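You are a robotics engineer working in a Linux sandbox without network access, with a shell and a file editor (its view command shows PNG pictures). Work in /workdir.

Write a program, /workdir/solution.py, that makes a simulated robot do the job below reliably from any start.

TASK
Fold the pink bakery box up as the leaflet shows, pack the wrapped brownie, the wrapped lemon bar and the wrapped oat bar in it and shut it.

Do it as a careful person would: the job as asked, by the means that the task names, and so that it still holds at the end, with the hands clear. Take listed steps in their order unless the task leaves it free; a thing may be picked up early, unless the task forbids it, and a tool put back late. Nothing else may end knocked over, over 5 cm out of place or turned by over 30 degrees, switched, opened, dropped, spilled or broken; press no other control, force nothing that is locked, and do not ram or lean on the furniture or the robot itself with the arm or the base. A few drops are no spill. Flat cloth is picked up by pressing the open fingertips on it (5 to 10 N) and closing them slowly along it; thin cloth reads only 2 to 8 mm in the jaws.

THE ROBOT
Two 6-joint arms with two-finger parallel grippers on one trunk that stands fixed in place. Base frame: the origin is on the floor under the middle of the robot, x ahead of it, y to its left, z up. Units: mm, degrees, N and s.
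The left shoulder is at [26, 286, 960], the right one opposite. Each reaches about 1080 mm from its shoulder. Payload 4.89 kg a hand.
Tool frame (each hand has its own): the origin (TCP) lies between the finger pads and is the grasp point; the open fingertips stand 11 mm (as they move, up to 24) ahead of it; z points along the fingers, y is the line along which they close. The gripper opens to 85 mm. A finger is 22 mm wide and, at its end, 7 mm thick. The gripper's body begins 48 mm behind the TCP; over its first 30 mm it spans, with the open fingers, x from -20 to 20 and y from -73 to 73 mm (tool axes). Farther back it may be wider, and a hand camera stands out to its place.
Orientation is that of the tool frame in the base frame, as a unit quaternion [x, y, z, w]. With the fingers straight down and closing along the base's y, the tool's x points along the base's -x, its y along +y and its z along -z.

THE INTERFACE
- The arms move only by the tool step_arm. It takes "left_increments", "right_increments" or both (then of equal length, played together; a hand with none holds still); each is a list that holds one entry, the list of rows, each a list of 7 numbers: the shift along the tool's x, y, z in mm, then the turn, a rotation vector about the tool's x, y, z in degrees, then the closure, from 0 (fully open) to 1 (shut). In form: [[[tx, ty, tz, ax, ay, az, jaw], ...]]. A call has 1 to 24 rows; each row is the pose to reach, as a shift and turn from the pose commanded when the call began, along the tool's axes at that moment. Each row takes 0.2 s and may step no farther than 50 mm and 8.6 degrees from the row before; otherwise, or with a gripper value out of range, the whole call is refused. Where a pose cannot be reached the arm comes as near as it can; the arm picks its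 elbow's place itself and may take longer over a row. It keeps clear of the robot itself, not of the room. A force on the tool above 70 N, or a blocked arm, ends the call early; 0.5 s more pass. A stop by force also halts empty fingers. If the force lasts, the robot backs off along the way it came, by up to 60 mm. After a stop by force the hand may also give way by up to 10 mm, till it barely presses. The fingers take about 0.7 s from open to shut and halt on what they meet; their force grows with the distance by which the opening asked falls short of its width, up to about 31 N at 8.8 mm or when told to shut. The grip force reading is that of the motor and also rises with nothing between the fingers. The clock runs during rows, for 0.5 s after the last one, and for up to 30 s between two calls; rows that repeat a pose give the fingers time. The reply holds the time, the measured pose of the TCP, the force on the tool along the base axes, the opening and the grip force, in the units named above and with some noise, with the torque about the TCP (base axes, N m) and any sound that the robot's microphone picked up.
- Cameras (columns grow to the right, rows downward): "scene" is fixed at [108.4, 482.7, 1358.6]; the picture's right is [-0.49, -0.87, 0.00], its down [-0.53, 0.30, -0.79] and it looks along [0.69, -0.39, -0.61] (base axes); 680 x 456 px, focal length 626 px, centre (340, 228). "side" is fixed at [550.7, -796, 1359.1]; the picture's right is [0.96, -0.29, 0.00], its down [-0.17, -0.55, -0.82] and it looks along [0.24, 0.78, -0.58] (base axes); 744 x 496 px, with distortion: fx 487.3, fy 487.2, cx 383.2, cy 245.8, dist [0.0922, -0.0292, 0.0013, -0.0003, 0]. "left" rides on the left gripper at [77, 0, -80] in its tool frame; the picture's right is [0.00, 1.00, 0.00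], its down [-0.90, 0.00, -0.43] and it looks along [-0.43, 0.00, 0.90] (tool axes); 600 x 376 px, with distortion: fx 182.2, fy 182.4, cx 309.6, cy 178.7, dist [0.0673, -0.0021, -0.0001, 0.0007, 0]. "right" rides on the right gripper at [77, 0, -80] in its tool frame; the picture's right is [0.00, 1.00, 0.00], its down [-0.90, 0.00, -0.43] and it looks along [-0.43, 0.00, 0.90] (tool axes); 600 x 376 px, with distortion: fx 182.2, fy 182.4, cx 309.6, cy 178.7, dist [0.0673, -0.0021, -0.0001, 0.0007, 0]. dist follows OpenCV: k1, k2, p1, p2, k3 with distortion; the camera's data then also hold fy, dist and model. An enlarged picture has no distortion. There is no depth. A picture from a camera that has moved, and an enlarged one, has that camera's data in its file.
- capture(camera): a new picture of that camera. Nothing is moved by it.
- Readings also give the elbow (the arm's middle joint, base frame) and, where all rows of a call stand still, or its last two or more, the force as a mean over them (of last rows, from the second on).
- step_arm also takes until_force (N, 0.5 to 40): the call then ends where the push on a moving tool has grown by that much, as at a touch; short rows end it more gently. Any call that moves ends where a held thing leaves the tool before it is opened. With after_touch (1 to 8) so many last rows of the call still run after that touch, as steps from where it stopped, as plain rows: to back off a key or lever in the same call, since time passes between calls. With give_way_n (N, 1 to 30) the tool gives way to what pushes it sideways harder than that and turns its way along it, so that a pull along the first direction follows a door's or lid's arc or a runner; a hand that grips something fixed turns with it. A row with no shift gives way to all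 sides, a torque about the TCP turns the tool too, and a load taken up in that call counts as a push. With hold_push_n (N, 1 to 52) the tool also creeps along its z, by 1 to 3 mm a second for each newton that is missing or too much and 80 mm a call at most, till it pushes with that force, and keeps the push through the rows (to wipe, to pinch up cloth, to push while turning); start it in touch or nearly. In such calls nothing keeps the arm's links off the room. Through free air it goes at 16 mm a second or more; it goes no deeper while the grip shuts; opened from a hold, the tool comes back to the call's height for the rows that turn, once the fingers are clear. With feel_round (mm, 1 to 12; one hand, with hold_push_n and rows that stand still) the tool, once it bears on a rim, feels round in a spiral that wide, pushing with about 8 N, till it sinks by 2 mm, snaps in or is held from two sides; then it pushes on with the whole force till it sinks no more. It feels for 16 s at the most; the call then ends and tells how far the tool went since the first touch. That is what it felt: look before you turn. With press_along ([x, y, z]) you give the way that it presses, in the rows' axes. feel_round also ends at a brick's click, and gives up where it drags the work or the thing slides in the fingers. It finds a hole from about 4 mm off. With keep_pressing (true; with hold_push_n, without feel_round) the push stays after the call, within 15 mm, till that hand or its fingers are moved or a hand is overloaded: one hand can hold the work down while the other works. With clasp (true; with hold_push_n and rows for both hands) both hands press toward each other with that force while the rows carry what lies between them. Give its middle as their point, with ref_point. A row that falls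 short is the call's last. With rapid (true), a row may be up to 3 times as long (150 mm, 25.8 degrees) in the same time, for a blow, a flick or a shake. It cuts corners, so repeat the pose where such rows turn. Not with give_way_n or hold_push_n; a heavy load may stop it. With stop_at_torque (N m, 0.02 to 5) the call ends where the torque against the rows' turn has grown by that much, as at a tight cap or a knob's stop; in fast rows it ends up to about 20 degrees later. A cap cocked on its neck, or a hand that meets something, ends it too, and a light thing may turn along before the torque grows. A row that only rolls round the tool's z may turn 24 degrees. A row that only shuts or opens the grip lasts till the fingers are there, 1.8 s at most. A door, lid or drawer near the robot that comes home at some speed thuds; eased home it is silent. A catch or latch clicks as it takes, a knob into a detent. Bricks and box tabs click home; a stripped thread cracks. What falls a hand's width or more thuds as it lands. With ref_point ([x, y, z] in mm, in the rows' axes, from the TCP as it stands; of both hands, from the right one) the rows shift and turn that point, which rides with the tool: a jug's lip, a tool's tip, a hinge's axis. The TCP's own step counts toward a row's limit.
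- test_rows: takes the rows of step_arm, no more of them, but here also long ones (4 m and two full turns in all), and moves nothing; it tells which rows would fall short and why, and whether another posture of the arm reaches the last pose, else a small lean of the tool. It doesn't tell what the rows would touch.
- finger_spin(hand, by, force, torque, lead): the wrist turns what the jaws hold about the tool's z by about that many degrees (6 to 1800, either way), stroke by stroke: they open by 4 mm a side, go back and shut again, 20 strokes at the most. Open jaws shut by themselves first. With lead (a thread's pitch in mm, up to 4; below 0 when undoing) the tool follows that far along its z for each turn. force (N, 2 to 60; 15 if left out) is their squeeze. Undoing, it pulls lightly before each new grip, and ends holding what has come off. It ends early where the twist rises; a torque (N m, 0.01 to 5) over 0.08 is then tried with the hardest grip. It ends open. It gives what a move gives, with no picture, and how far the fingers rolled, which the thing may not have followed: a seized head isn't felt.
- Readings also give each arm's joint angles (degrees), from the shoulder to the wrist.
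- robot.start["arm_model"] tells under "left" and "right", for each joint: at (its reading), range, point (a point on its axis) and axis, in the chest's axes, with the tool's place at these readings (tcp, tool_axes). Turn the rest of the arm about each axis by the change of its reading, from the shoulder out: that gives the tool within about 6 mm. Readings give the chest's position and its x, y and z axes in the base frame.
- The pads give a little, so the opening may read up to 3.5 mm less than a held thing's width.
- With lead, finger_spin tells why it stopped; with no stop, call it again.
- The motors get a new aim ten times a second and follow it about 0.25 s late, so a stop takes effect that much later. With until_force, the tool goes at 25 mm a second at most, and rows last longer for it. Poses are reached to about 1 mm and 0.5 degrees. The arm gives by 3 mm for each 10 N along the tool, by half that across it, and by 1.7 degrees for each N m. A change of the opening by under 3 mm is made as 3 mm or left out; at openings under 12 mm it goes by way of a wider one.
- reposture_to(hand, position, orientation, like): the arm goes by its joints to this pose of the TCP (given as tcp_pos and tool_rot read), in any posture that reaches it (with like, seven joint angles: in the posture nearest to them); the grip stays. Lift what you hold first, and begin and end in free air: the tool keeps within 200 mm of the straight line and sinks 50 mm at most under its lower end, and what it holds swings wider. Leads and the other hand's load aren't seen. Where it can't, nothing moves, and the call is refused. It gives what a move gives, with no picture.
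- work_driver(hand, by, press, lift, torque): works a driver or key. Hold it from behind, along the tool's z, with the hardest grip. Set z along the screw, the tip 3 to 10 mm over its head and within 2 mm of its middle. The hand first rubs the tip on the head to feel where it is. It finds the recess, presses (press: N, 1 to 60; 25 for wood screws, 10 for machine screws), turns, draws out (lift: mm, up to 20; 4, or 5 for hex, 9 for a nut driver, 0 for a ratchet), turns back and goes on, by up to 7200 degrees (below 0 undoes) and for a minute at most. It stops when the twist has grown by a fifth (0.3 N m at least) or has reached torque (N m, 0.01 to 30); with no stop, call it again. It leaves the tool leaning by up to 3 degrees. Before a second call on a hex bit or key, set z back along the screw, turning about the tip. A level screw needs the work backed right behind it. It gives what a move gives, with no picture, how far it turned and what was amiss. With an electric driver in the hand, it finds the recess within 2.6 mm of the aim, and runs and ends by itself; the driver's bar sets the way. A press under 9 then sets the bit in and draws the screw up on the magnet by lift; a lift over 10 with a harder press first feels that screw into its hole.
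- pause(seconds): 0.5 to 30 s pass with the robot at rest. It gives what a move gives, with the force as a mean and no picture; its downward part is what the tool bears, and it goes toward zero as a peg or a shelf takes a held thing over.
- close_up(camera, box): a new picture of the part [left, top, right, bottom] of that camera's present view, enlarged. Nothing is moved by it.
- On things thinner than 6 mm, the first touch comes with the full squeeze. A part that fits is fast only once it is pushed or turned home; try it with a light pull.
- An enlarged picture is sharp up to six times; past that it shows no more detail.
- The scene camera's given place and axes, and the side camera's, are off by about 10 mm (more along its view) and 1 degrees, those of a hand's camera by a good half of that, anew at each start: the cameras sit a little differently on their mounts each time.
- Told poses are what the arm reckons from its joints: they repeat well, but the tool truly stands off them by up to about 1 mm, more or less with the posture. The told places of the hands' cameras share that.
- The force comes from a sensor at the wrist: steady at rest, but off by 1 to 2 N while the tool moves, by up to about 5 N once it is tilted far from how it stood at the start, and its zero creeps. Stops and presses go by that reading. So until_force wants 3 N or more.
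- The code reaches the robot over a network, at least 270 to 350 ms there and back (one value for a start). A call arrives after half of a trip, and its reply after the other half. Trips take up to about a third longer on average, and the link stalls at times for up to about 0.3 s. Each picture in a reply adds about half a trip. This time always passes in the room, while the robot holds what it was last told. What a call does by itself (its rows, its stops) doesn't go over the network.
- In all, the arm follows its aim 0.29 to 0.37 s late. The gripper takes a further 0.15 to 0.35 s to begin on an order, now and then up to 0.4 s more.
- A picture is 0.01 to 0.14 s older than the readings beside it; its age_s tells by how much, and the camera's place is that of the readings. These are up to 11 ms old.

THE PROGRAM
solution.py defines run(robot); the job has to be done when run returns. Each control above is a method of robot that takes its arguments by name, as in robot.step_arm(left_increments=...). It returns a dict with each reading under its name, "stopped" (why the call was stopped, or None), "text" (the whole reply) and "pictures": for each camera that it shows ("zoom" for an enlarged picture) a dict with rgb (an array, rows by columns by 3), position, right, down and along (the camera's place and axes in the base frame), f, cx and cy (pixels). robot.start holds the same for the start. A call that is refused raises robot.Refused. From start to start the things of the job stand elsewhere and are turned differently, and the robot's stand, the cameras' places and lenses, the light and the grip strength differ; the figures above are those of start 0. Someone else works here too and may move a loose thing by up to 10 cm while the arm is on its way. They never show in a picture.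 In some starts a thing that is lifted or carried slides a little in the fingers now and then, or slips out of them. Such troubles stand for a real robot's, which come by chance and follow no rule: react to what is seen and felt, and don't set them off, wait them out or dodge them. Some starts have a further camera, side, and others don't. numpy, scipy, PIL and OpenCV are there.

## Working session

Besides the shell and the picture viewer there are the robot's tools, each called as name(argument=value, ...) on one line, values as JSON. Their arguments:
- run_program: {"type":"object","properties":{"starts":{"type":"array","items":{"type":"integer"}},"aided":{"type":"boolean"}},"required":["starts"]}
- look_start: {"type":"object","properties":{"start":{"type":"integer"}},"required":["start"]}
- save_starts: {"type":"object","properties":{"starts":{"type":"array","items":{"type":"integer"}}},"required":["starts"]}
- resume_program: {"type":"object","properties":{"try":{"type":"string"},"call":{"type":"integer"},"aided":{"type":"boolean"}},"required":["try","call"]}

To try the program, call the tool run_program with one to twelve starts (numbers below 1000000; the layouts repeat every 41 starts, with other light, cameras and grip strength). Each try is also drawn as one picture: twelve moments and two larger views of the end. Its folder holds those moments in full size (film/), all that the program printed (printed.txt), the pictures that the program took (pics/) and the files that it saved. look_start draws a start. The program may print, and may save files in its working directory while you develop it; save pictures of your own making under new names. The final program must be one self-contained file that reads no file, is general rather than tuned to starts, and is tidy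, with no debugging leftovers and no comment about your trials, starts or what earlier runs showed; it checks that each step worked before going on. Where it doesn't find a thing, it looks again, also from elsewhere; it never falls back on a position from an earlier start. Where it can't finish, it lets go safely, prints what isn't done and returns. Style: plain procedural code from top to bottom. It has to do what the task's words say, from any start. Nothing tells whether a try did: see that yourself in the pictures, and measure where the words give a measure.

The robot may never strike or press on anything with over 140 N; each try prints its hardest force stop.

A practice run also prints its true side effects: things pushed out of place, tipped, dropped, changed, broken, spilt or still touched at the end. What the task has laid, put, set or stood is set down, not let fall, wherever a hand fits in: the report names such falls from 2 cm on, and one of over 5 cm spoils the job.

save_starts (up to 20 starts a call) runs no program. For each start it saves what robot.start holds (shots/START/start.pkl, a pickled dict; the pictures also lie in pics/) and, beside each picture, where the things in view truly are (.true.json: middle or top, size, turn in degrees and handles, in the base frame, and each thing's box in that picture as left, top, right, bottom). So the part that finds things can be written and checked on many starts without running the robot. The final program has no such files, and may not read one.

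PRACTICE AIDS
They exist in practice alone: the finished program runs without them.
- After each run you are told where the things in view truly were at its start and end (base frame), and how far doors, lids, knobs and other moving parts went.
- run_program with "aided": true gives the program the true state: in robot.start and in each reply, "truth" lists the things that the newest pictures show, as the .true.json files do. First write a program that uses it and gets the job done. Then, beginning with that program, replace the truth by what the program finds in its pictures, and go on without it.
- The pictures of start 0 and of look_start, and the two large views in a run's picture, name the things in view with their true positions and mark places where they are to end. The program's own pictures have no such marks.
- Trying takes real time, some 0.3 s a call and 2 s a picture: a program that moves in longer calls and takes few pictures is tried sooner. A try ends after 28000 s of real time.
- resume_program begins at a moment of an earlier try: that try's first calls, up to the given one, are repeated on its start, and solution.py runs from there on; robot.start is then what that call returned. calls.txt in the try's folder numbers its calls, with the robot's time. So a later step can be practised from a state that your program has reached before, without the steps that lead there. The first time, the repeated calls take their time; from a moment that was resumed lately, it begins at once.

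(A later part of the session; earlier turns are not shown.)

View /tmp/o.png

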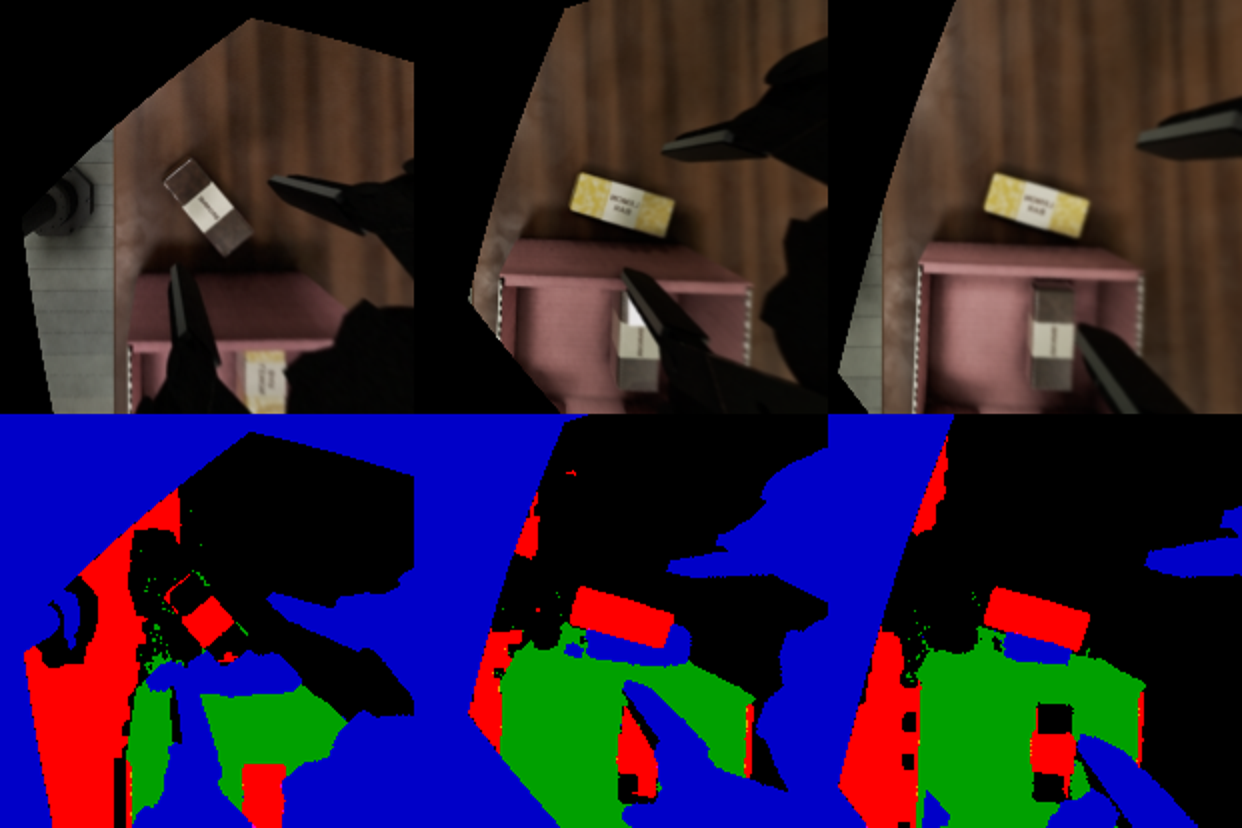

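```bash
cd /workdir && wc -l src/*.py && cat src/a_head.py src/b_see.py
```

```text
  136 src/a_head.py
  195 src/b_see.py
  194 src/c_move.py
  307 src/d_bars.py
  231 src/e_fold.py
   95 src/f_pack.py
   63 src/y_run.py
  101 src/z_hook.py
 1322 total
"""Fold the pink bakery box, pack the three wrapped bars in it and shut it.

Box coordinates: the origin is on the table under the middle of the base; u runs away
from the robot, v toward the lid, z up.  The "front" hand works at the front wall's end
of the blank, the "back" hand at the lid's end.  Units are mm, degrees and N.
"""
from contextlib import suppress

import cv2
import numpy as np
from scipy.spatial.transform import Rotation

HANDS = ('left', 'right')
X, Y, Z = np.eye(3)
U, V = X, Y
TABLE = 740.0
SIDES = {'near': -1, 'far': 1}
PLACE = ['x', 'y', 'heading']
STILL = (None, None, None)
BAR_GRIPS = (38.3, 37.5, 36.8)  # openings for a soft 40 mm bar, the gentlest first

state = {}  # the robot, the hands' roles and the poses last commanded
known = {}  # the box's place, its creases' angles and the errors of the cameras' mounts


class Missed(Exception):
    """A try at a step went wrong; look and try again."""


class Stuck(Exception):
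    """The job cannot go on."""


# ---------------------------------------------------------------- geometry

def vec(*values):
    return np.array(values, float)


def unit(vector):
    return vector / np.linalg.norm(vector)


def turn(axis, degrees):
    return Rotation.from_rotvec(unit(axis) * np.radians(degrees)).as_matrix()


def bearing(degrees):
    return vec(np.cos(np.radians(degrees)), np.sin(np.radians(degrees)), 0)


def wrap(degrees, period=360):
    return (degrees + period / 2) % period - period / 2


def box_place():
    return vec(*(known[name] for name in PLACE))


def box_frame(place=None):
    """The box's origin and axes.  They are mirrored where the lid lies to the right."""
    x, y, heading = box_place() if place is None else place
    along = bearing(heading)
    return vec(x, y, TABLE), np.column_stack([state['mirror'] * np.cross(along, Z), along, Z])


def to_world(points, place=None):
    origin, axes = box_frame(place)
    return origin + np.asarray(points, float) @ axes.T


def to_box(points, place=None):
    origin, axes = box_frame(place)
    return (np.asarray(points, float) - origin) @ axes


# ---------------------------------------------------------------- the blank

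def panel(parent, crease, outward, corners):
    """A flat panel: its crease's middle, the way it sticks out and points round its rim."""
    rim = [np.linspace(a, b, max(2, int(np.hypot(*np.subtract(b, a)) / 7)), endpoint=False)
           for a, b in zip(corners, corners[1:] + corners[:1])]
    rim = np.vstack(rim)
    return {'parent': parent, 'crease': vec(*crease, 1.5), 'out': outward,
            'rim': np.column_stack([rim, np.full(len(rim), 1.5)])}


def blank():
    def strip(parent, start, end, width, end_width):
        corners = [(-width, start), (width, start), (end_width, end), (-end_width, end)]
        return panel(parent, (0, start), np.sign(end - start) * V, corners)

    panels = {
        'base': strip(None, -86.6, 86.6, 91.4, 91.4),
        'front wall': strip('base', -86.6, -139.6, 93, 93),
        'wall top': strip('front wall', -139.6, -146.3, 89, 89),
        'inner wall': strip('wall top', -146.3, -197, 89, 86),
        'back wall': strip('base', 86.6, 139.6, 91.4, 91.4),
        'lid': strip('back wall', 139.6, 302.7, 87.1, 87.1),
        'flap': strip('lid', 302.7, 347, 82, 70),
    }
    side = [(91.4, -84.7), (144.7, -84.7), (144.7, 84.7), (91.4, 84.7)]
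    ear = [(94.7, 83.2), (143, 83.2), (143, 125), (133, 144), (94.7, 144)]
    wing = [(87.1, 144), (96, 145.5), (106, 152), (116, 165), (131.5, 193), (131.5, 278),
            (87.1, 295)]
    for name, s in SIDES.items():
        panels[f'{name} side'] = panel('base', (s * 91.4, -25), s * U,
                                       [(s * u, v) for u, v in side])
        panels[f'{name} wing'] = panel('lid', (s * 87.1, 245), s * U,
                                       [(s * u, v) for u, v in wing])
        for end, t in (('front', -1), ('back', 1)):
            panels[f'{name} {end} ear'] = panel(f'{name} side', (s * 91.4, t * 83.2), t * V,
                                                [(s * u, t * v) for u, v in ear])
    return panels


PANELS = blank()


def box_rims(eye=None):
    """Each panel's rim as the box is now folded; with an eye, that of the face it sees."""
    origin, axes = box_frame()
    placed, rims = {None: (axes, origin)}, []
    for name, part in PANELS.items():
        axes, origin = placed[part['parent']]
        if known[name]:
            fold = turn(np.cross(part['out'], Z), known[name])
            axes, origin = axes @ fold, origin + axes @ (part['crease'] - fold @ part['crease'])
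        placed[name] = axes, origin
        rim = origin + part['rim'] @ axes.T
        if eye is not None:
            rim = rim + 1.5 * axes[:, 2] * np.sign((eye - rim[0]) @ axes[:, 2])
        rims.append(rim)
    return rims


# ---------------------------------------------------------------- seeing

def mount(hand):
    """The names of a hand camera's three shifts and three turns."""
    return [f'{hand} {kind} {axis}' for kind in ('shift', 'turn') for axis in 'xyz']


def classify(pic, hand):
    """Add the wood's colour and a map: 1 for pink card, -1 for the rest, 0 for black fingers."""
    smooth = cv2.GaussianBlur(pic['rgb'].astype(np.float32), (0, 0), 1.0)
    red, green, blue = np.moveaxis(np.log(smooth + 8), 2, 0)
    magenta, warmth, lit = red + blue - 2 * green, red - blue, smooth[..., 0] > 45
    wood = lit & (warmth >= np.percentile(warmth[lit], 75))
    colour = np.median(smooth[wood], axis=0)
    black = (smooth[..., 0] < 0.36 * colour[0]).astype(np.uint8)
    black = cv2.dilate(cv2.erode(black, np.ones((7, 7))), np.ones((13, 13)))
    pink = np.where(magenta > np.median(magenta[wood]) + 0.11, 1, -1) * (black == 0)
    return dict(pic, hand=hand, smooth=smooth, wood=colour, pink=pink.astype(np.float32))


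def capture(hand):
    return classify(state['robot'].capture(camera=hand)['pictures'][hand], hand)


def camera(pic):
    """A picture's place and axes, corrected for its camera's mount."""
    error = vec(*(known[name] for name in mount(pic['hand'])))
    axes = np.column_stack([pic['right'], pic['down'], pic['along']])
    return (pic['position'] + axes @ error[:3],
            axes @ Rotation.from_rotvec(np.radians(error[3:])).as_matrix())


def project(pic, points):
    eye, axes = camera(pic)
    seen = (points - eye) @ axes
    x, y = np.moveaxis(seen[..., :2] / np.maximum(seen[..., 2:], 1), -1, 0)
    k1, k2, p1, p2, k3 = pic.get('dist', np.zeros(5))
    r2 = np.minimum(x * x + y * y, 6)
    gain = 1 + r2 * (k1 + r2 * (k2 + r2 * k3))
    x, y = (x * gain + 2 * p1 * x * y + p2 * (r2 + 2 * x * x),
            y * gain + 2 * p2 * x * y + p1 * (r2 + 2 * y * y))
    pixels = np.stack([pic['f'] * x + pic['cx'], pic.get('fy', pic['f']) * y + pic['cy']], -1)
    return np.clip(pixels - 0.5, -3000, 3000)


def sample(image, pixels):
    return cv2.remap(image, pixels.astype(np.float32), None, cv2.INTER_LINEAR)


def grid(middle, half_x, half_y, step, height):
    """Points of a level plane: x grows with the column, y with the row."""
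    x, y = np.meshgrid(np.arange(-half_x, half_x + 1, step), np.arange(-half_y, half_y + 1, step))
    return np.dstack([middle[0] + x, middle[1] + y, np.full(x.shape, TABLE + height)])


def filled(outlines, shape):
    mask = np.zeros(shape, np.float32)
    for outline in outlines:
        cv2.fillPoly(mask, [np.round(outline * 8).astype(np.int32)], 1, shift=3)
    return mask


def box_outlines(pic):
    rims = box_rims(camera(pic)[0])
    return np.split(project(pic, np.vstack(rims)), np.cumsum([len(rim) for rim in rims])[:-1])


def search_box(pics, headings):
    """Place the box roughly: slide its shadow, cast from the camera, over the pink seen."""
    step, half = 5, 90
    plane = grid((750, 0), 300 + step * half, 450 + step * half, step, 3)
    seen = sum(sample(pic['pink'], project(pic, plane)) for pic in pics)
    eye, best = camera(pics[0])[0], (-np.inf,)
    for known['heading'] in headings:
        shadows = [eye + (rim - eye) * (eye[2] - TABLE - 3) / (eye[2] - rim[:, 2:])
                   for rim in box_rims()]
        shape = filled([(s[:, :2] - box_place()[:2]) / step + half for s in shadows],
                       (2 * half + 1, 2 * half + 1))
        pattern = 2 * shape - cv2.dilate(shape, np.ones((7, 7)))
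        _, score, _, (col, row) = cv2.minMaxLoc(cv2.matchTemplate(seen, pattern, cv2.TM_CCORR))
        best = max(best, (score, *plane[row + half, col + half, :2], known['heading']))
    known.update(zip(PLACE, best[1:]))


def search_crease(pic, name):
    """Take the angle of a crease at which the box covers most pink and least else."""
    expected, best = known[name], (-np.inf,)
    for known[name] in range(0, 121, 4):
        cover = (filled(box_outlines(pic), pic['pink'].shape) * pic['pink']).sum()
        best = max(best, (cover - 0.5 * abs(known[name] - expected), known[name]))
    known[name] = best[1]


def match_edges(pic, reach):
    """Pair points of the box's silhouette with the card's edge within `reach` pixels."""
    outlines = box_outlines(pic)
    normals = []
    for outline in outlines:
        along = np.roll(outline, -1, 0) - np.roll(outline, 1, 0)
        outward = np.sign(cv2.contourArea(outline.astype(np.float32), True))
        normals.append(outward * along[:, ::-1] * (1, -1))
    points, normals = np.vstack(outlines), np.vstack(normals)
    normals /= np.linalg.norm(normals, axis=1, keepdims=True) + 1e-9
    offsets = np.arange(-reach - 3, reach + 3.1, 0.5)
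    lines = points[:, None] + offsets[:, None] * normals[:, None]
    model = sample(filled(outlines, pic['pink'].shape), lines)
    pink, colour = sample(pic['pink'], lines), sample(pic['smooth'], lines)
    visible = ((model[:, (offsets >= 1.5) & (offsets <= 5)].max(1) == 0)
               & (model[:, offsets == -2.5][:, 0] > 0.9)
               & (np.abs(pink[:, np.abs(offsets) <= 4]).max(1) > 0.9)
               & ((pink[:, np.abs(offsets) <= 4] == 0).sum(1) == 0))
    index, edges = [], []
    for i in np.flatnonzero(visible):
        drop = np.convolve(pink[i], [-1] * 6 + [0] + [1] * 6, 'valid') / 12
        k = np.argmax(drop - 0.01 * np.abs(offsets[6:-6]))
        if drop[k] > 0.6:
            run = colour[i, k:k + 13] - colour[i, k + 12]
            share = np.clip(run @ run[0] / (run[0] @ run[0] + 1e-9), 0, 1)
            index.append(i)
            edges.append(points[i] + normals[i] * (offsets[k] + 0.5 * share.sum() - 0.25))
    return index, np.reshape(edges, (-1, 2)), normals[index], visible.sum()


def fit_box(pics, names):
    """Fit the named values to the card's edges; give the share of the silhouette that agrees."""
    def misfit():
        return np.concatenate([((np.vstack(box_outlines(pic))[index] - edges) * normals).sum(1)
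                               for pic, (index, edges, normals, _) in zip(pics, matches)])

    spread = vec(*(0.5 if ' turn ' in name else 5 if ' shift ' in name else 10 for name in names))
    start = vec(*(known[name] for name in names))
    for reach in (10, 7, 5, 3, 3, 3):
        matches = [match_edges(pic, reach) for pic in pics]
        errors, slopes = misfit(), []
        for name in names:
            known[name] += 0.05
            slopes.append((misfit() - errors) / 0.05)
            known[name] -= 0.05
        slopes, now = np.array(slopes), vec(*(known[name] for name in names))
        weighted = slopes / (1 + (errors * 4 / reach) ** 2)
        change = np.linalg.solve(weighted @ slopes.T + np.diag(4 / spread ** 2),
                                 weighted @ errors + 4 * (now - start) / spread ** 2)
        known.update(zip(names, now - change))
    return (np.abs(misfit()) < 1.5).sum() / max(40, sum(match[3] for match in matches))


def bar_corners(bar, margin=0):
    along, across = bearing(bar[2]) * (50 + margin), bearing(bar[2] + 90) * (20 + margin)
    return vec(bar[0], bar[1], TABLE) + [along + across, along - across, -along - across,
                                         across - along]


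def match_outline(shade, seen, step):
    """For each point of a top view: how well a bar's outline round it lies on edges, and how turned."""
    half, headings, scores = 56 // step, np.arange(0, 180, 2), []
    slopes = np.stack(np.gradient(shade, step, axis=(1, 0)), -1)
    for heading in headings:
        corners = np.round(8 * (bar_corners((0, 0, heading))[:, :2] / step + half)).astype(int)
        scores.append(0)
        for k, weight in enumerate((1 / 3, 2 / 3)):  # the ends, then the sides
            lines = cv2.polylines(np.zeros((2 * half + 1,) * 2, np.float32),
                                  [corners[[k, k + 1]], corners[[k + 2, k - 1]]], False, 1, shift=3)
            edges = np.linalg.norm(slopes @ bearing(heading + 90 * k)[:2], axis=2) / 0.06
            scores[-1] += weight * cv2.filter2D(np.tanh(edges) * seen, -1, lines / lines.sum())
    return np.max(scores, axis=0), headings[np.argmax(scores, axis=0)]


def find_bars(pic, middle, half_x, half_y):
    """The bars (x, y, heading) that lie flat: outlines round a bright band, on wood or card."""
    step, edge = 2, 38
    plane = grid(middle, half_x + step * edge, half_y + step * edge, step, 17)
    pixels = project(pic, plane)
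    colour, pink = sample(pic['smooth'], pixels), sample(pic['pink'], pixels)
    red, green, blue = np.moveaxis(np.log((colour + 8) / (pic['wood'] + 8)), 2, 0)
    seen = cv2.erode((pink != 0).astype(np.uint8), np.ones((5, 5)))
    wood = (pink < 0) & (blue - red < 0.42)
    ground = cv2.medianBlur(np.where(wood, colour[..., 1], pic['wood'][1]).astype(np.uint8), 75)
    bright = (pink < 0) & (colour[..., 1] + 8 > 1.42 * (ground + 8.0))
    bright = cv2.morphologyEx(bright.astype(np.float32), cv2.MORPH_CLOSE, np.ones((5, 5)))
    scores, headings = match_outline(np.dstack([green, 2 * (blue - red)]), seen, step)
    scores *= cv2.blur(bright, (11, 11))
    bars = []
    while scores.max() > 0.6:
        spot = np.unravel_index(scores.argmax(), scores.shape)
        bar = vec(*plane[spot][:2], headings[spot])
        inner, outer = (filled([(bar_corners(bar, margin) - plane[0, 0])[:, :2] / step],
                               wood.shape) > 0 for margin in (10, 26))
        ring = outer & ~inner
        score = scores[spot] - 0.5 * ((pink <= 0) & ~wood)[ring].mean()
        if score > 0.6 and (np.abs(bar[:2] - middle[:2]) < (half_x, half_y)).all():
            bars.append(bar)
        scores[inner] = 0
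    return bars
```

```bash
cd /workdir && cat src/c_move.py src/d_bars.py
```

```text
# ---------------------------------------------------------------- moving
# A pose is (place of the TCP, the tool's axes, opening); None keeps what is commanded.

def other(hand):
    return HANDS[hand == 'left']


def own(hand):
    """The direction, in box axes, of the end of the blank at which this hand works."""
    return -V if hand == state['front'] else V


def shoulder(hand):
    """Where the arm's first axis meets the plane of the table."""
    point = vec(*state['robot'].start['arm_model'][hand]['point'][0])
    return vec(*(point + state['robot'].start['chest position'])[:2], TABLE)


def lean(toward, degrees):
    """The direction of fingers that point down from a wrist that leans `toward`."""
    return -Z * np.cos(np.radians(degrees)) - unit(toward) * np.sin(np.radians(degrees))


def tip_length(gap):
    """How far the fingertips stand ahead of the TCP."""
    return np.sqrt(57.1 ** 2 - (gap / 2 - 5.5) ** 2) - 32.2


def world_pose(tip, pointing, camera_side, gap):
    x = unit(camera_side - pointing * (camera_side @ pointing))
    axes = np.column_stack([x, np.cross(pointing, x), pointing])
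    return tip - pointing * tip_length(gap), axes, gap


def pose(tip, pointing, camera_side, gap, pad=None):
    """A pose in box axes.  `tip` lies between the fingertips, or on the one that faces `pad`."""
    axes = box_frame()[1]
    place, tool, _ = world_pose(to_world(tip), axes @ pointing, axes @ camera_side, gap)
    if pad is not None:
        place = place + tool[:, 1] * np.sign(tool[:, 1] @ axes @ pad) * gap / 2
    return place, tool, gap


def shifted(start, shift):
    return start[0] + shift, start[1], start[2]


def measured(hand):
    readings = state['readings']
    return (vec(*readings[hand + '_tcp_pos']),
            Rotation.from_quat(readings[hand + '_tool_rot']).as_matrix(), state[hand][2])


def tip_of(hand):
    place, tool, gap = measured(hand)
    return to_box(place + tool[:, 2] * tip_length(gap))


def force_on(hand):
    return vec(*state['readings'][hand + '_contact_force']) @ box_frame()[1]


def gap_of(hand):
    return state['readings'][hand + '_finger_gap']


def squeeze_of(hand):
    return state['readings'][hand + '_grasp_force']


def twist(start, end):
    return Rotation.from_matrix(start[1].T @ end[1]).as_rotvec(degrees=True)


def spaced(paths, mm, deg):
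    """Cut the hands' paths into equally many rows of at most `mm` and `deg`."""
    rows = {hand: [state[hand]] for hand in paths}
    for i in range(max(map(len, paths.values()))):
        legs = {}
        for hand, path in paths.items():
            start, end = rows[hand][-1], path[min(i, len(path) - 1)]
            legs[hand] = start, [a if b is None else b for a, b in zip(start, end)]
        count = max(max(np.linalg.norm(b[0] - a[0]) / mm, np.linalg.norm(twist(a, b)) / deg)
                    for a, b in legs.values())
        count = max(1, int(np.ceil(count - 1e-6)))
        for hand, (a, b) in legs.items():
            for share in np.arange(1, count + 1) / count:
                part = Rotation.from_rotvec(twist(a, b) * share, degrees=True).as_matrix()
                rows[hand].append((a[0] + (b[0] - a[0]) * share, a[1] @ part, b[2]))
    return {hand: poses[1:] for hand, poses in rows.items()}


def note(reply):
    state['readings'].update(reply)
    state['clicks'] += reply['text'].count('click')
    return reply


def move(paths, mm=40, deg=8, **options):
    """Play the hands' paths together.  True if a touch that was asked for ended them."""
    rows = spaced(paths, mm, deg)
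    while all(rows.values()):
        call = {hand: poses[:24] for hand, poses in rows.items()}
        increments = {
            hand + '_increments': [[[*((p[0] - state[hand][0]) @ state[hand][1]).tolist(),
                                     *twist(state[hand], p).tolist(),
                                     float(np.clip(1 - p[2] / 85, 0, 1))] for p in poses]]
            for hand, poses in call.items()}
        reply = note(state['robot'].step_arm(**increments, **options))
        short = 'out of reach' in reply['text'] or 'approached' in reply['text']
        for hand, poses in call.items():
            state[hand] = poses[-1]
            if reply['stopped'] or short or 'hold_push_n' in options:
                state[hand] = measured(hand)
        if short:
            raise Missed('a pose is out of reach')
        if not reply['stopped']:
            rows = {hand: poses[24:] for hand, poses in rows.items()}
        elif 'as was asked' in reply['text']:
            return True
        elif 'left the tool' in reply['text']:
            # Fingers that leave the card, or set a bar down, also count as having lost a load.
            left = [sum(np.linalg.norm(call[h][i][0] - state[h][0])
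                        + np.linalg.norm(twist(state[h], call[h][i])) for h in call)
                    for i in range(min(map(len, call.values())))]
            rows = spaced({hand: rows[hand][np.argmin(left):] for hand in rows}, mm, deg)
        else:
            raise Missed(f"a move was stopped ({reply['stopped']})")
    return False


def pause(seconds):
    note(state['robot'].pause(seconds=seconds))


def press(paths, force, **options):
    """Play paths while the hands push straight down with this force."""
    state['pressing'].update(paths)
    down = -Z @ state[next(iter(paths))][1]
    move(paths, hold_push_n=force, press_along=down.tolist(), **options)


def release(hands):
    """Lift the hands that were pressing, and learn where their commands now stand."""
    hands = [hand for hand in hands if hand in state['pressing']]
    if hands:
        move({hand: [shifted(state[hand], 45 * Z)] for hand in hands})
        state.update({hand: measured(hand) for hand in hands})
        state['pressing'].difference_update(hands)


def camera_bearing(tool):
    """Where the hand's camera stands round the wrist; 0 is toward the robot."""
    return np.degrees(np.arctan2(-tool[1, 0], -tool[0, 0]))


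def travel(goals, height=None, **pace):
    """Go up, across and down.  The cameras turn by way of the robot's side, as the wrists must."""
    release(goals)
    height = height or max(TABLE + 110, np.vstack(box_rims())[:, 2].max() + 55)
    paths = {}
    for hand, goal in goals.items():
        up, over = (shifted(p, Z * max(0, height - p[0][2])) for p in (state[hand], goal))
        a, b = camera_bearing(up[1]), camera_bearing(over[1])
        halfway = up[1] @ Rotation.from_rotvec(twist(up, over) / 2, degrees=True).as_matrix()
        if abs(a - b) > 100:
            halfway = turn(Z, (a + b) / 2) @ world_pose(Z, -Z, -X, 0)[1]
        paths[hand] = [up, ((up[0] + over[0]) / 2, halfway, goal[2]), over, goal]
    move(paths, **pace)


def aside(hand, distance):
    """A pose above the hand's own end of the work, out of the other one's way."""
    side = 1 if hand == 'left' else -1
    return world_pose(vec(660, known['y'] + side * distance, TABLE + 210), -Z, side * Y, 45)


def pin(hand, u, v, z=3, tilt=30, force=35):
    """Hold the card down with open fingertips until this hand is next moved."""
    at = lambda above: pose((u, v, z + above), lean(own(hand), tilt), own(hand), 45)
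    raised = max(0, v - 86.6) * np.tan(np.radians(np.clip(known['back wall'], 0, 50)))
    travel({hand: at(17 + raised)})
    move({hand: [at(5)]}, mm=8)
    press({hand: [STILL] * 6}, force, keep_pressing=True)
    if abs(tip_of(hand)[2] - z - 4) > 7:
        raise Missed('the holding hand did not come down on the card')


def hold_down(hand, u, v, **how):
    """Move the other hand out of the way, then pin the card."""
    travel({other(hand): aside(other(hand), max(120, 190 - v * own(hand)[1]))})
    pin(hand, u, v, **how)


# ---------------------------------------------------------------- finding the things

def survey(attempt=0):
    """A picture of each half of the table; later attempts are taken from other places."""
    x, y = ((590, 330), (620, 430), (560, 230))[attempt % 3]
    travel({hand: world_pose(vec(x, side * y, TABLE + 370), lean(-X, 22), -X, 85)
            for hand, side in zip(HANDS, (1, -1))})
    return [capture(hand) for hand in HANDS]


def find_blank():
    """Find the flat blank and give the hands their roles."""
    for attempt in range(3):
        pics = survey(attempt)
        search_box(pics, range(-180, 180, 3))
        fits = []
        for heading in known['heading'] + vec(0, 180):
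            known.update(dict.fromkeys(mount('left') + mount('right'), 0.0))
            search_box(pics, heading + np.arange(-6, 7, 2))
            fits.append((fit_box(pics, PLACE + mount('left') + mount('right')), dict(known)))
        agreement, values = max(fits, key=lambda fit: fit[0])
        known.update(values)
        if agreement > 0.5:
            state['mirror'] = 1 if bearing(known['heading'])[1] > 0 else -1
            state['back'], state['front'] = HANDS[::state['mirror']]
            if calibrate(pics):
                return pics
    raise Stuck('the flat box was not found')


def in_box(bar):
    return np.abs(to_box(vec(*bar[:2], TABLE))).max() < 100


def find_loose_bars(count, pics=None):
    """Find this many bars on the table, looking from elsewhere while some are missing."""
    bars = []
    for attempt in range(3):
        pics = pics if pics and not attempt else survey(attempt)
        for pic, side in zip(pics, (1, -1)):
            for bar in find_bars(pic, (820, side * 340), 300, 350):
                if not in_box(bar) and all(np.linalg.norm((bar - b)[:2]) > 35 for b in bars):
                    bars.append(bar)
        if len(bars) >= count:
            state['bars'], state['survey'] = bars, pics
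            return
    raise Stuck(f'only {len(bars)} of {count} bars were found on the table')


def view(hand, v, angle, height):
    """A pose within reach from which the hand's camera looks down on the box."""
    side = turn(Z, angle) @ -X
    out = np.clip(to_world((0, v, 0)) - 20 * side, (600, -300, 0), (760, 300, TABLE))
    out -= shoulder(hand)
    return world_pose(shoulder(hand) + unit(out) * min(830, np.linalg.norm(out)) + height * Z,
                      -Z, side, 85)


def look(creases=()):
    """Find the box again and measure these creases."""
    front, back = state['front'], state['back']
    before, fits = dict(known), []
    for v, height in ((50, 250), (0, 340), (120, 300)):
        travel({front: view(front, v, 0, height), back: aside(back, 470)})
        pic = capture(front)
        search_box([pic], known['heading'] + np.arange(-36, 37, 3))
        fit_box([pic], PLACE)
        for name in creases:
            search_crease(pic, name)
        fits.append((fit_box([pic], PLACE + list(creases)), dict(known), pic))
        known.update(before)
        if fits[-1][0] > 0.65:
            break
    agreement, values, pic = max(fits, key=lambda fit: fit[0])
    if agreement < 0.5:
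        raise Stuck('the box was not recognised')
    known.update(values)
    return pic


def calibrate(pics):
    """Learn the cameras' mounts from more pictures of the flat blank, with the wrists turned."""
    for hand in HANDS:
        for v, angle in ((150, -75), (50, 0), (-30, 75)):
            travel({hand: view(hand, v, angle * state['mirror'], 250),
                    other(hand): aside(other(hand), 520)})
            pics = pics + [capture(hand)]
    for _ in range(2):
        agreement = fit_box(pics, PLACE + mount('left') + mount('right'))
    return agreement > 0.7


# ---------------------------------------------------------------- handling the bars

def hand_for(bar):
    return HANDS[int(bar[1] < 0)]


def bar_grip(bar, tilt=0, gap=64, above=0):
    """The hand round a bar's middle, leaning along the bar toward its own shoulder."""
    along = bearing(bar[2])
    inward = along * np.sign(along @ (shoulder(hand_for(bar)) - vec(*bar[:2], TABLE)))
    tip = vec(*bar[:2], TABLE + 5 + 11 * np.sin(np.radians(tilt)) + above)
    return world_pose(tip, lean(inward, tilt), -along * np.sign(along[0]), 40)[:2] + (gap,)


def needed_tilt(bar):
    """The least lean at which the arm reaches a bar."""
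    def stretch(tilt):
        place, tool, _ = bar_grip(bar, tilt)
        return np.linalg.norm((place - 220 * tool[:, 2] - shoulder(hand_for(bar)))[:2])

    tilts = (0, 10, 20, 30)
    return next((tilt for tilt in tilts if stretch(tilt) < 905), min(tilts, key=stretch))


def hover_over(bar, hand):
    """Come down over a bar in two stages, looking at each whether it still lies there."""
    above = 115
    for _ in range(6):
        travel({hand: bar_grip(bar, needed_tilt(bar), 85, above)},
               TABLE + 60 if above < 100 else None)
        seen = find_bars(capture(hand), bar, 130, 130)
        seen = [b for b in seen if not in_box(b)
                and all(np.linalg.norm((b - o)[:2]) > 30 for o in state['bars'] if o is not bar)]
        if not seen and above > 100:
            break
        nearest = min(seen, key=lambda b: np.linalg.norm((b - bar)[:2]), default=bar)
        agrees = seen and (np.abs(wrap(nearest - bar, vec(1e4, 1e4, 180))) < above / 5).all()
        bar[:] = nearest
        if agrees and above < 100:
            return
        above = 40 if agrees else 115
    raise Missed('a bar was not where it had been seen')


def holds_bar(hand):
    """Is a bar's white band seen between the pads?"""
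    pic, (place, tool, _) = capture(hand), measured(hand)
    along = unit(tool[:, 0] * (1, 1, 0))
    top = place + tool[:, 2] * tip_length(40) + (13 - 11 * abs(tool[2, 0])) * Z
    x, y = np.meshgrid(np.arange(-9, 4), np.arange(-13, 14))
    patch = sample(pic['smooth'], project(pic, top + x[..., None] * along
                                          + y[..., None] * tool[:, 1]))
    red, green, blue = np.log((np.median(patch, axis=(0, 1)) + 8) / (pic['wood'] + 8))
    return green > 0.05 and blue - red > 0.28


def pick_up(bar):
    """Grip a bar no harder than it needs.  Gives the hand and its pose at the grip."""
    hand = hand_for(bar)
    travel({other(hand): aside(other(hand), 330)})
    for firmer in (0, 0.3, 0.6):
        hover_over(bar, hand)
        at = lambda gap, above=0: bar_grip(bar, needed_tilt(bar), gap, above)
        move({hand: [at(66, 22)]}, mm=10)
        if move({hand: [at(66, 2)]}, mm=3, until_force=3.5):
            raise Missed('a finger came down on something')
        move({hand: [at(52)] * 2 + [at(46)] * 2})
        for opening in vec(*BAR_GRIPS) - firmer:
            move({hand: [at(opening + 4.2)] * 4 + [at(opening)] * 6})
            if squeeze_of(hand) >= 2.2 + 2 * firmer:
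                break
        state['carrying'] = hand
        move({hand: [at(opening, 42)] * 2}, mm=7)
        if holds_bar(hand):
            return hand, at(opening)
        set_down(hand, at(opening, 20), 60)
    raise Missed('a bar was not picked up')


def set_down(hand, goal, opening):
    """Lower the held bar until it rests, let go and lift the hand."""
    move({hand: [goal]}, mm=3, until_force=3.5)
    move({hand: [(None, None, opening)] * 4})
    state['carrying'] = None
    move({hand: [shifted(state[hand], 75 * Z)]}, mm=25)


def carry(hand, goal, height):
    """Bring the held bar to just above its place, and check that it is still there."""
    travel({hand: shifted(goal, 70 * Z)}, height, mm=25, deg=6)
    move({hand: [shifted(goal, 36 * Z)] * 3}, mm=12)
    if not holds_bar(hand) and squeeze_of(hand) < 0.9:
        state['carrying'] = None
        raise Missed('a bar slipped out of the fingers')
    move({hand: [shifted(goal, 18 * Z)]}, mm=9)


# ---------------------------------------------------------------- making room

def work_place():
    """Where the box must lie for both arms to reach every panel."""
    return vec(700, -105 * state['mirror'], 90 * state['mirror'])


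def way_to_work_place(count):
    change = work_place() - box_place()
    return box_place() + np.outer(np.linspace(0, 1, count), (*change[:2], wrap(change[2])))


def in_the_way(bar):
    """Would the sliding blank, or the fingers that fold it, touch a bar that lies here?"""
    corners = bar_corners(bar)
    points = np.vstack([np.linspace(corners[i - 1], corners[i], 6) for i in range(4)])
    for place, margin in zip(way_to_work_place(9), (-99, 10, 15, 20, 20, 20, 20, 20, 38)):
        u, v, _ = to_box(points, place).T
        for half_width, start, end in ((145, -144, 295), (93, -199, 347)):
            if ((abs(u) < half_width + margin) & (v > start - margin) & (v < end + margin)).any():
                return True
    return False


def free_spot(bar):
    """The nearest bare wood within easy reach where a bar is out of the way."""
    hand, step = hand_for(bar), 5
    plane = grid((780, np.sign(bar[1]) * 420), 280, 330, step, 0)
    pic = state['survey'][HANDS.index(hand)]
    pixels = project(pic, plane)
    shade = np.log((sample(pic['smooth'], pixels) + 8) / (pic['wood'] + 8))
    table = (sample(pic['pink'], pixels) != 0) & (shade[..., 2] - shade[..., 0] < 0.42)
    table |= np.linalg.norm(plane[..., :2] - bar[:2], axis=2) < 62
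    table = cv2.morphologyEx(table.astype(np.uint8), cv2.MORPH_CLOSE, np.ones((5, 5)))
    room = cv2.distanceTransform(np.pad(table, 1), cv2.DIST_L2, 5)[1:-1, 1:-1] * step
    spots = plane[(room > 75) & (np.linalg.norm(plane - shoulder(hand), axis=2) < 880)][:, :2]
    for spot in spots[np.argsort(np.linalg.norm(spots - bar[:2], axis=1))]:
        spot = vec(*spot, bar[2])
        apart = all(np.linalg.norm((spot - b)[:2]) > 125 for b in state['bars'] if b is not bar)
        if apart and not any(in_the_way(spot + (0, dy, 0)) for dy in (-12, 12)):
            return spot
    raise Stuck('there is no free spot for a bar')


def shift_bar(bar):
    """Put a bar on a free spot."""
    hand, grip = pick_up(bar)
    spot = free_spot(bar)
    goal = shifted(grip, (spot - bar) * (1, 1, 0))
    carry(hand, goal, None if np.linalg.norm(spot - bar) > 150 else TABLE + 90)
    set_down(hand, goal, 60)
    bar[:] = spot


def clear_bars():
    for _ in range(8):
        blocking = [bar for bar in state['bars'] if in_the_way(bar) or needed_tilt(bar)]
        if not blocking:
            return
        try:
            shift_bar(max(blocking, key=lambda bar: abs(bar[1])))
        except Missed as reason:
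            let_go(reason)
            find_loose_bars(len(state['bars']))
    raise Stuck('the bars could not be moved out of the way')


def slide_box():
    """Press on both ends of the card and slide it to the work place."""
    starts = {}
    for hand, v in ((state['front'], 0 if known['wall top'] else -140), (state['back'], 290 if not known['flap'] else 240)):
        spot = to_world((0, v, 9))
        inward = shoulder(hand) - spot * (1, 1, 0) - TABLE * Z
        tilt = np.interp(np.linalg.norm(inward), (880, 980), (12, 28))
        starts[hand] = world_pose(spot, lean(inward, tilt), inward, 50)
    travel({hand: shifted(start, 14 * Z) for hand, start in starts.items()})
    move({hand: [start] for hand, start in starts.items()}, mm=6)
    press({hand: [STILL] * 5 for hand in starts}, 15)
    way = way_to_work_place(6)
    paths = {hand: [(to_world(to_box(state[hand][0]), place),
                     turn(Z, place[2] - known['heading']) @ state[hand][1], None) for place in way]
             for hand in starts}
    for path in paths.values():  # the card trails the fingers by some 12 mm
        last = path[-1][0] - path[-2][0]
        path.append(shifted(path[-1], last * min(8, 12 / (np.linalg.norm(last) + 1e-6))))
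    press(paths, 15, mm=8, deg=2.5)
    known.update(zip(PLACE, way[-1]))


def arrange(slack):
    """Bring the box to within this share of its leeway from the work place, bars out of its way."""
    for attempt in range(8):
        clear_bars()
        off = np.abs(wrap(box_place() - work_place(), vec(1e4, 1e4, 360))) / (35, 40, 8)
        if off.max() < (slack if attempt < 3 else 1):
            return
        slide_box()
        look()
    raise Stuck('the box could not be slid within reach of both arms')


def let_go(reason):
    """After a miss: set down what is carried, open the hands and lift them."""
    print(f'{reason}.')
    carrier, state['carrying'] = state['carrying'], None
    state['pressing'].clear()
    if carrier:
        with suppress(Missed):
            move({carrier: [shifted(state[carrier], Z * (TABLE + 26 - state[carrier][0][2]))]},
                 mm=3, until_force=3.5)
    for hand in HANDS:
        state[hand] = place, tool, gap = measured(hand)
        rise = Z * np.clip(TABLE + 220 - place[2], 0, 70)
        with suppress(Missed):
            move({hand: [(None, None, max(gap, 46))] * 4 + [(place + rise, tool, None)]}, mm=20)
        state[hand] = measured(hand)
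```

```bash
cd /workdir && cat src/e_fold.py
```

```text
# ---------------------------------------------------------------- folding

def arc(hinge, out, radius, angle):
    """A point on the outer face of a panel that is raised by this angle."""
    cos, sin, _ = bearing(angle)
    return hinge + (out * cos + Z * sin) * radius + (out * sin - Z * cos) * 1.5


def behind(hinge, out, length, angle, overlap=10):
    """Where a fingertip must be for its pad to push a raised panel on."""
    if angle < 84:
        tip = arc(hinge, out, length, angle) + lean(out, 6) * overlap
    else:
        tip = arc(hinge, out, length - overlap, angle)
    return np.maximum(tip, (-np.inf, -np.inf, 2.5))


def pad_pose(tip, out, camera_side, gap=45):
    """The outer finger's tip at this point, its pad facing the crease."""
    return pose(tip, lean(out, 6), camera_side, gap, -out)


def pry(hand, hinge, out, length, camera_side, load=6, end=50):
    """Feel for a flat panel's edge, press a pad on it and lift it, so that it stays ajar."""
    at = lambda tip: pad_pose(tip, out, camera_side)
    edge = hinge + out * length - 1.5 * Z
    travel({hand: at(edge + 8 * out + 8 * Z)})
    move({hand: [at(edge + 8 * out - 4.5 * Z)]}, mm=1.5, until_force=3.5)
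    table = tip_of(hand)[2]
    for sink in (2.9, 3.5):
        floor = (table - sink) * Z
        move({hand: [at(edge + 8 * out + floor)]}, mm=6)
        felt = move({hand: [at(edge - 7 * out + floor)]}, mm=1.2, until_force=4.5)
        if table < 4.2 and felt and tip_of(hand)[2] < table + 1.3:
            break
        move({hand: [at(edge + 6 * Z), at(edge + 8 * out + 6 * Z)]})
    else:
        raise Missed("the card's edge was not felt")
    hinge = hinge + (table - 2.4) * Z + out * ((tip_of(hand) - edge) @ out + 22.5)
    path = [at(arc(hinge, out, length - load, angle)) for angle in np.arange(0, end + 1, 2.5)]
    move({hand: path[:1] * 2}, mm=2.5)
    move({hand: path + [at(arc(hinge, out, length + 10, end))]}, mm=2.5)


def get_behind(hand, name, camera_side):
    """Bring a pad behind a panel.  Gives the pose that pushes it to an angle."""
    hinge, out = PANELS[name]['crease'], PANELS[name]['out']
    length = ((PANELS[name]['rim'] - hinge) @ out).max()
    at = lambda angle, away=0, gap=None: pad_pose(
        behind(hinge, out, length, angle) + out * away, out, camera_side,
        gap or np.interp(angle, (60, 110), (45, 25)))
    if known[name] < 13:
        pry(hand, hinge, out, length, camera_side)
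        known[name] = 20
        move({hand: [shifted(at(19, 16), 45 * Z)]}, mm=20)
    else:
        travel({hand: shifted(at(known[name] - 2, 16, 45), 45 * Z)})
    move({hand: [at(known[name] - 2, 16, 45), at(known[name] - 2, 10, 45)]}, mm=15)
    return at


def overfold(hand, name, camera_side, end, seconds):
    """Push a panel well past upright and hold it, so that it springs back to about upright."""
    at = get_behind(hand, name, camera_side)
    angles = [*np.arange(known[name], end - 10, 5), *np.arange(end - 10, end + 1, 2)]
    move({hand: [at(angle) for angle in angles]}, mm=12)
    known[name] = 82
    pause(seconds)
    clear = at(85, 20, 50)
    move({hand: [at(angle) for angle in np.arange(end, 85, -12)]
          + [clear, shifted(clear, 55 * Z)]}, mm=20)


def fold_sides():
    for side, s in SIDES.items():
        if known[f'{side} side'] < 72:
            hold_down(state['back'], -20 * s, 30)
            overfold(state['front'], f'{side} side', -V, 142, 10)


def twist_ear(hand, name):
    """Take an ear between the fingers like a fork and twist it in about its crease."""
    hinge, out = PANELS[name]['crease'] + 31.5 * Z, PANELS[name]['out']
    s = np.sign(hinge[0])

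    def at(angle, gap, shift=0):
        cos, sin, _ = bearing(angle)
        along = out * cos - s * U * sin
        return pose(hinge + 45 * along + shift, -Z, s * along, gap)

    travel({hand: at(0, 45, 9 * s * U)})
    move({hand: [at(0, 7, 9 * s * U)] * 4 + [at(a, 7) for a in np.linspace(0, 150, 21)]}, mm=7)
    pause(4)
    move({hand: [at(a, 7) for a in np.linspace(150, 90, 9)] + [at(90, 0)] * 4})
    if gap_of(hand) < 1.2:
        raise Missed(f'the {name} was not between the fingers')
    known[name] = 87
    move({hand: [at(90, 24)] * 4 + [at(90, 24, 70 * Z)]}, mm=20)


def fold_ears():
    for end, holder, v in (('front', state['back'], 45), ('back', state['front'], -115)):
        ears = [f'{side} {end} ear' for side in SIDES if not known[f'{side} {end} ear']]
        if ears:
            hold_down(holder, 0, v)
        for name in ears:
            twist_ear(other(holder), name)


def raise_front_wall(hand):
    """Lift the front's three panels together, to break their creases."""
    hinge = PANELS['front wall']['crease']
    if known['front wall'] + known['wall top'] < 13:
        pry(hand, vec(0, -142, 1.5), -V, 54, -U, load=4, end=55)
    else:
        travel({hand: pad_pose(vec(0, -210, 75), -V, -U)})
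    at = lambda angle, away=0: pad_pose(
        np.maximum(arc(hinge, -V, 105, angle) + lean(-V, 6) * 16 - away * V, (-999, -999, 3)),
        -V, -U)
    move({hand: [shifted(at(10, 16), 70 * Z), at(10, 16)]}, mm=20)
    move({hand: [at(angle) for angle in np.arange(10, 96, 5)]})
    move({hand: [at(angle) for angle in np.arange(90, 34, -8)]
          + [at(35, 15), shifted(at(35, 15), 70 * Z)]}, mm=20)


def roll_front_wall(hand):
    """Stand the wall up with the inner finger's back, then roll the inner wall over and down."""
    hinge = PANELS['front wall']['crease']
    at = lambda tip, gap: pose(tip, -Z, -U, gap, -V)
    path = [arc(hinge, -V, 109.4, angle) - 14 * Z - 9 * V for angle in np.arange(35, 91, 5)]
    travel({hand: at(path[0] - 8 * V, 56)}, TABLE + 130)
    path = [at(tip, 56) for tip in path]
    for angle in np.arange(5, 181, 5):
        (cos, sin, _), (half_cos, half_sin, _) = bearing(angle), bearing(angle / 2)
        v = -86.6 + 6.7 * half_sin + 38 * sin - 1.5 * cos - 6 * max(0, cos)
        z = 54.5 + 6.7 * half_cos + 38 * cos + 1.5 * sin
        gap = v + 89 + np.interp(angle, (90, 125), (12, 0)) if angle > 90 else 56
        path.append(at(vec(0, v, z), gap))
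    move({hand: path})


def lock_front_wall(front, back):
    """Pinch the wall flat and press its top down, till its two tabs click into the base."""
    astride = lambda gap, z=18: pose((-35, -83.3, z), lean(-U, 25), -U, gap)
    on_top = lambda z: pose((48, -82, z), lean(V, 10), V, 0)
    for _ in range(4):
        move({front: [pose((0, -83.3, 19), -Z, -U, 15)] * 6}, mm=5)
        if gap_of(front) < 18:
            break
    move({front: [astride(15)]}, mm=5, deg=4)
    travel({back: on_top(70)})
    clicks = state['clicks']
    for force in (42, 48, 48):
        if not move({back: [on_top(48)]}, mm=2, until_force=5):
            raise Missed('the front wall is not up')
        press({back: [STILL] * 8}, 22, keep_pressing=True)
        move({front: [astride(0)] * 7})
        press({back: [STILL] * 8}, force, keep_pressing=True)
        move({front: [astride(0, 11)] * 3}, mm=1.5)
        move({front: [astride(17, 14)] * 7})
        release([back])
        if state['clicks'] >= clicks + 2:
            break
        move({front: [astride(15)] * 4, back: [on_top(66)]})
    move({front: [astride(28)] * 3 + [shifted(astride(28), -70 * astride(28)[1][:, 2])]}, mm=20)


def fold_front():
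    front, back = state['front'], state['back']
    hold_down(back, 0, 20)
    raise_front_wall(front)
    roll_front_wall(front)
    known.update(dict.fromkeys(('front wall', 'wall top', 'inner wall'), 90))
    lock_front_wall(front, back)
    known.update(dict.fromkeys(('near side', 'far side'), 89))


def on_flap(lift, angle, gap, away=0, inward=0):
    """The fingers round the flap, with the lid lifted and the flap folded by these angles."""
    hinge, flap = PANELS['back wall']['crease'], PANELS['flap']['crease']
    folded = turn(U, lift + angle)
    tip = hinge + turn(U, lift) @ (flap - hinge) + folded @ (0, 22 + away, inward)
    return pose(tip, -folded @ V, -U, gap)


def take_flap(pushed, angle):
    """Push the flap up and pinch it at this angle; the other hand then holds the base down."""
    front, back = state['front'], state['back']
    hold_down(front, 0, 185)
    at = get_behind(back, 'flap', -U)
    move({back: [at(a) for a in np.arange(known['flap'], pushed, 5)] + [at(pushed)] * 2}, mm=12)
    move({back: [on_flap(0, angle, gap, inward=gap / 2 - 3)
                 for gap in np.linspace(state[back][2], 8, 5)] + [on_flap(0, angle, 0)] * 5}, mm=5)
    known['flap'] = 0.55 * pushed
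    if gap_of(back) < 1.2:
        raise Missed('the flap was not between the fingers')
    pin(front, 0, 0)


def stand_back_wall():
    """Stand the back wall up with the lid, then lay both back to get at the lid's flaps."""
    back = state['back']
    take_flap(55, 55)
    path = [on_flap(lift, 55 - lift / 2, 0) for lift in np.arange(1, 89, 3)]
    move({back: path})
    state['stood'] = gap_of(back) > 1.2
    move({back: path[::-1]})
    pause(6)
    move({back: [on_flap(4, 45, 0), on_flap(8, 38, 0)] + [on_flap(8, 38, 30)] * 4
          + [on_flap(8, 38, 30, 50)]}, mm=20)
    known['back wall'] = 10


def fold_wings():
    wings = [f'{side} wing' for side in SIDES if known[f'{side} wing'] < 75]
    hold_down(state['front'], 0, 185)
    for name in wings:
        overfold(state['back'], name, V, 164, 8)


def fold_flap():
    """Fold the flap, then lift the lid by it.  The flap stays springy, to hold the lid shut."""
    back = state['back']
    take_flap(105, 90)
    move({back: [on_flap(lift, 90 - 0.55 * lift, 0) for lift in np.arange(3, 79, 3)]})
    pause(2)
    move({back: [on_flap(lift, 50, 0) for lift in np.arange(78, 29, -4)]
          + [on_flap(30, 50, 60)] * 5 + [on_flap(30, 50, 60, 50)]}, mm=20)
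    known['back wall'] = 25
```

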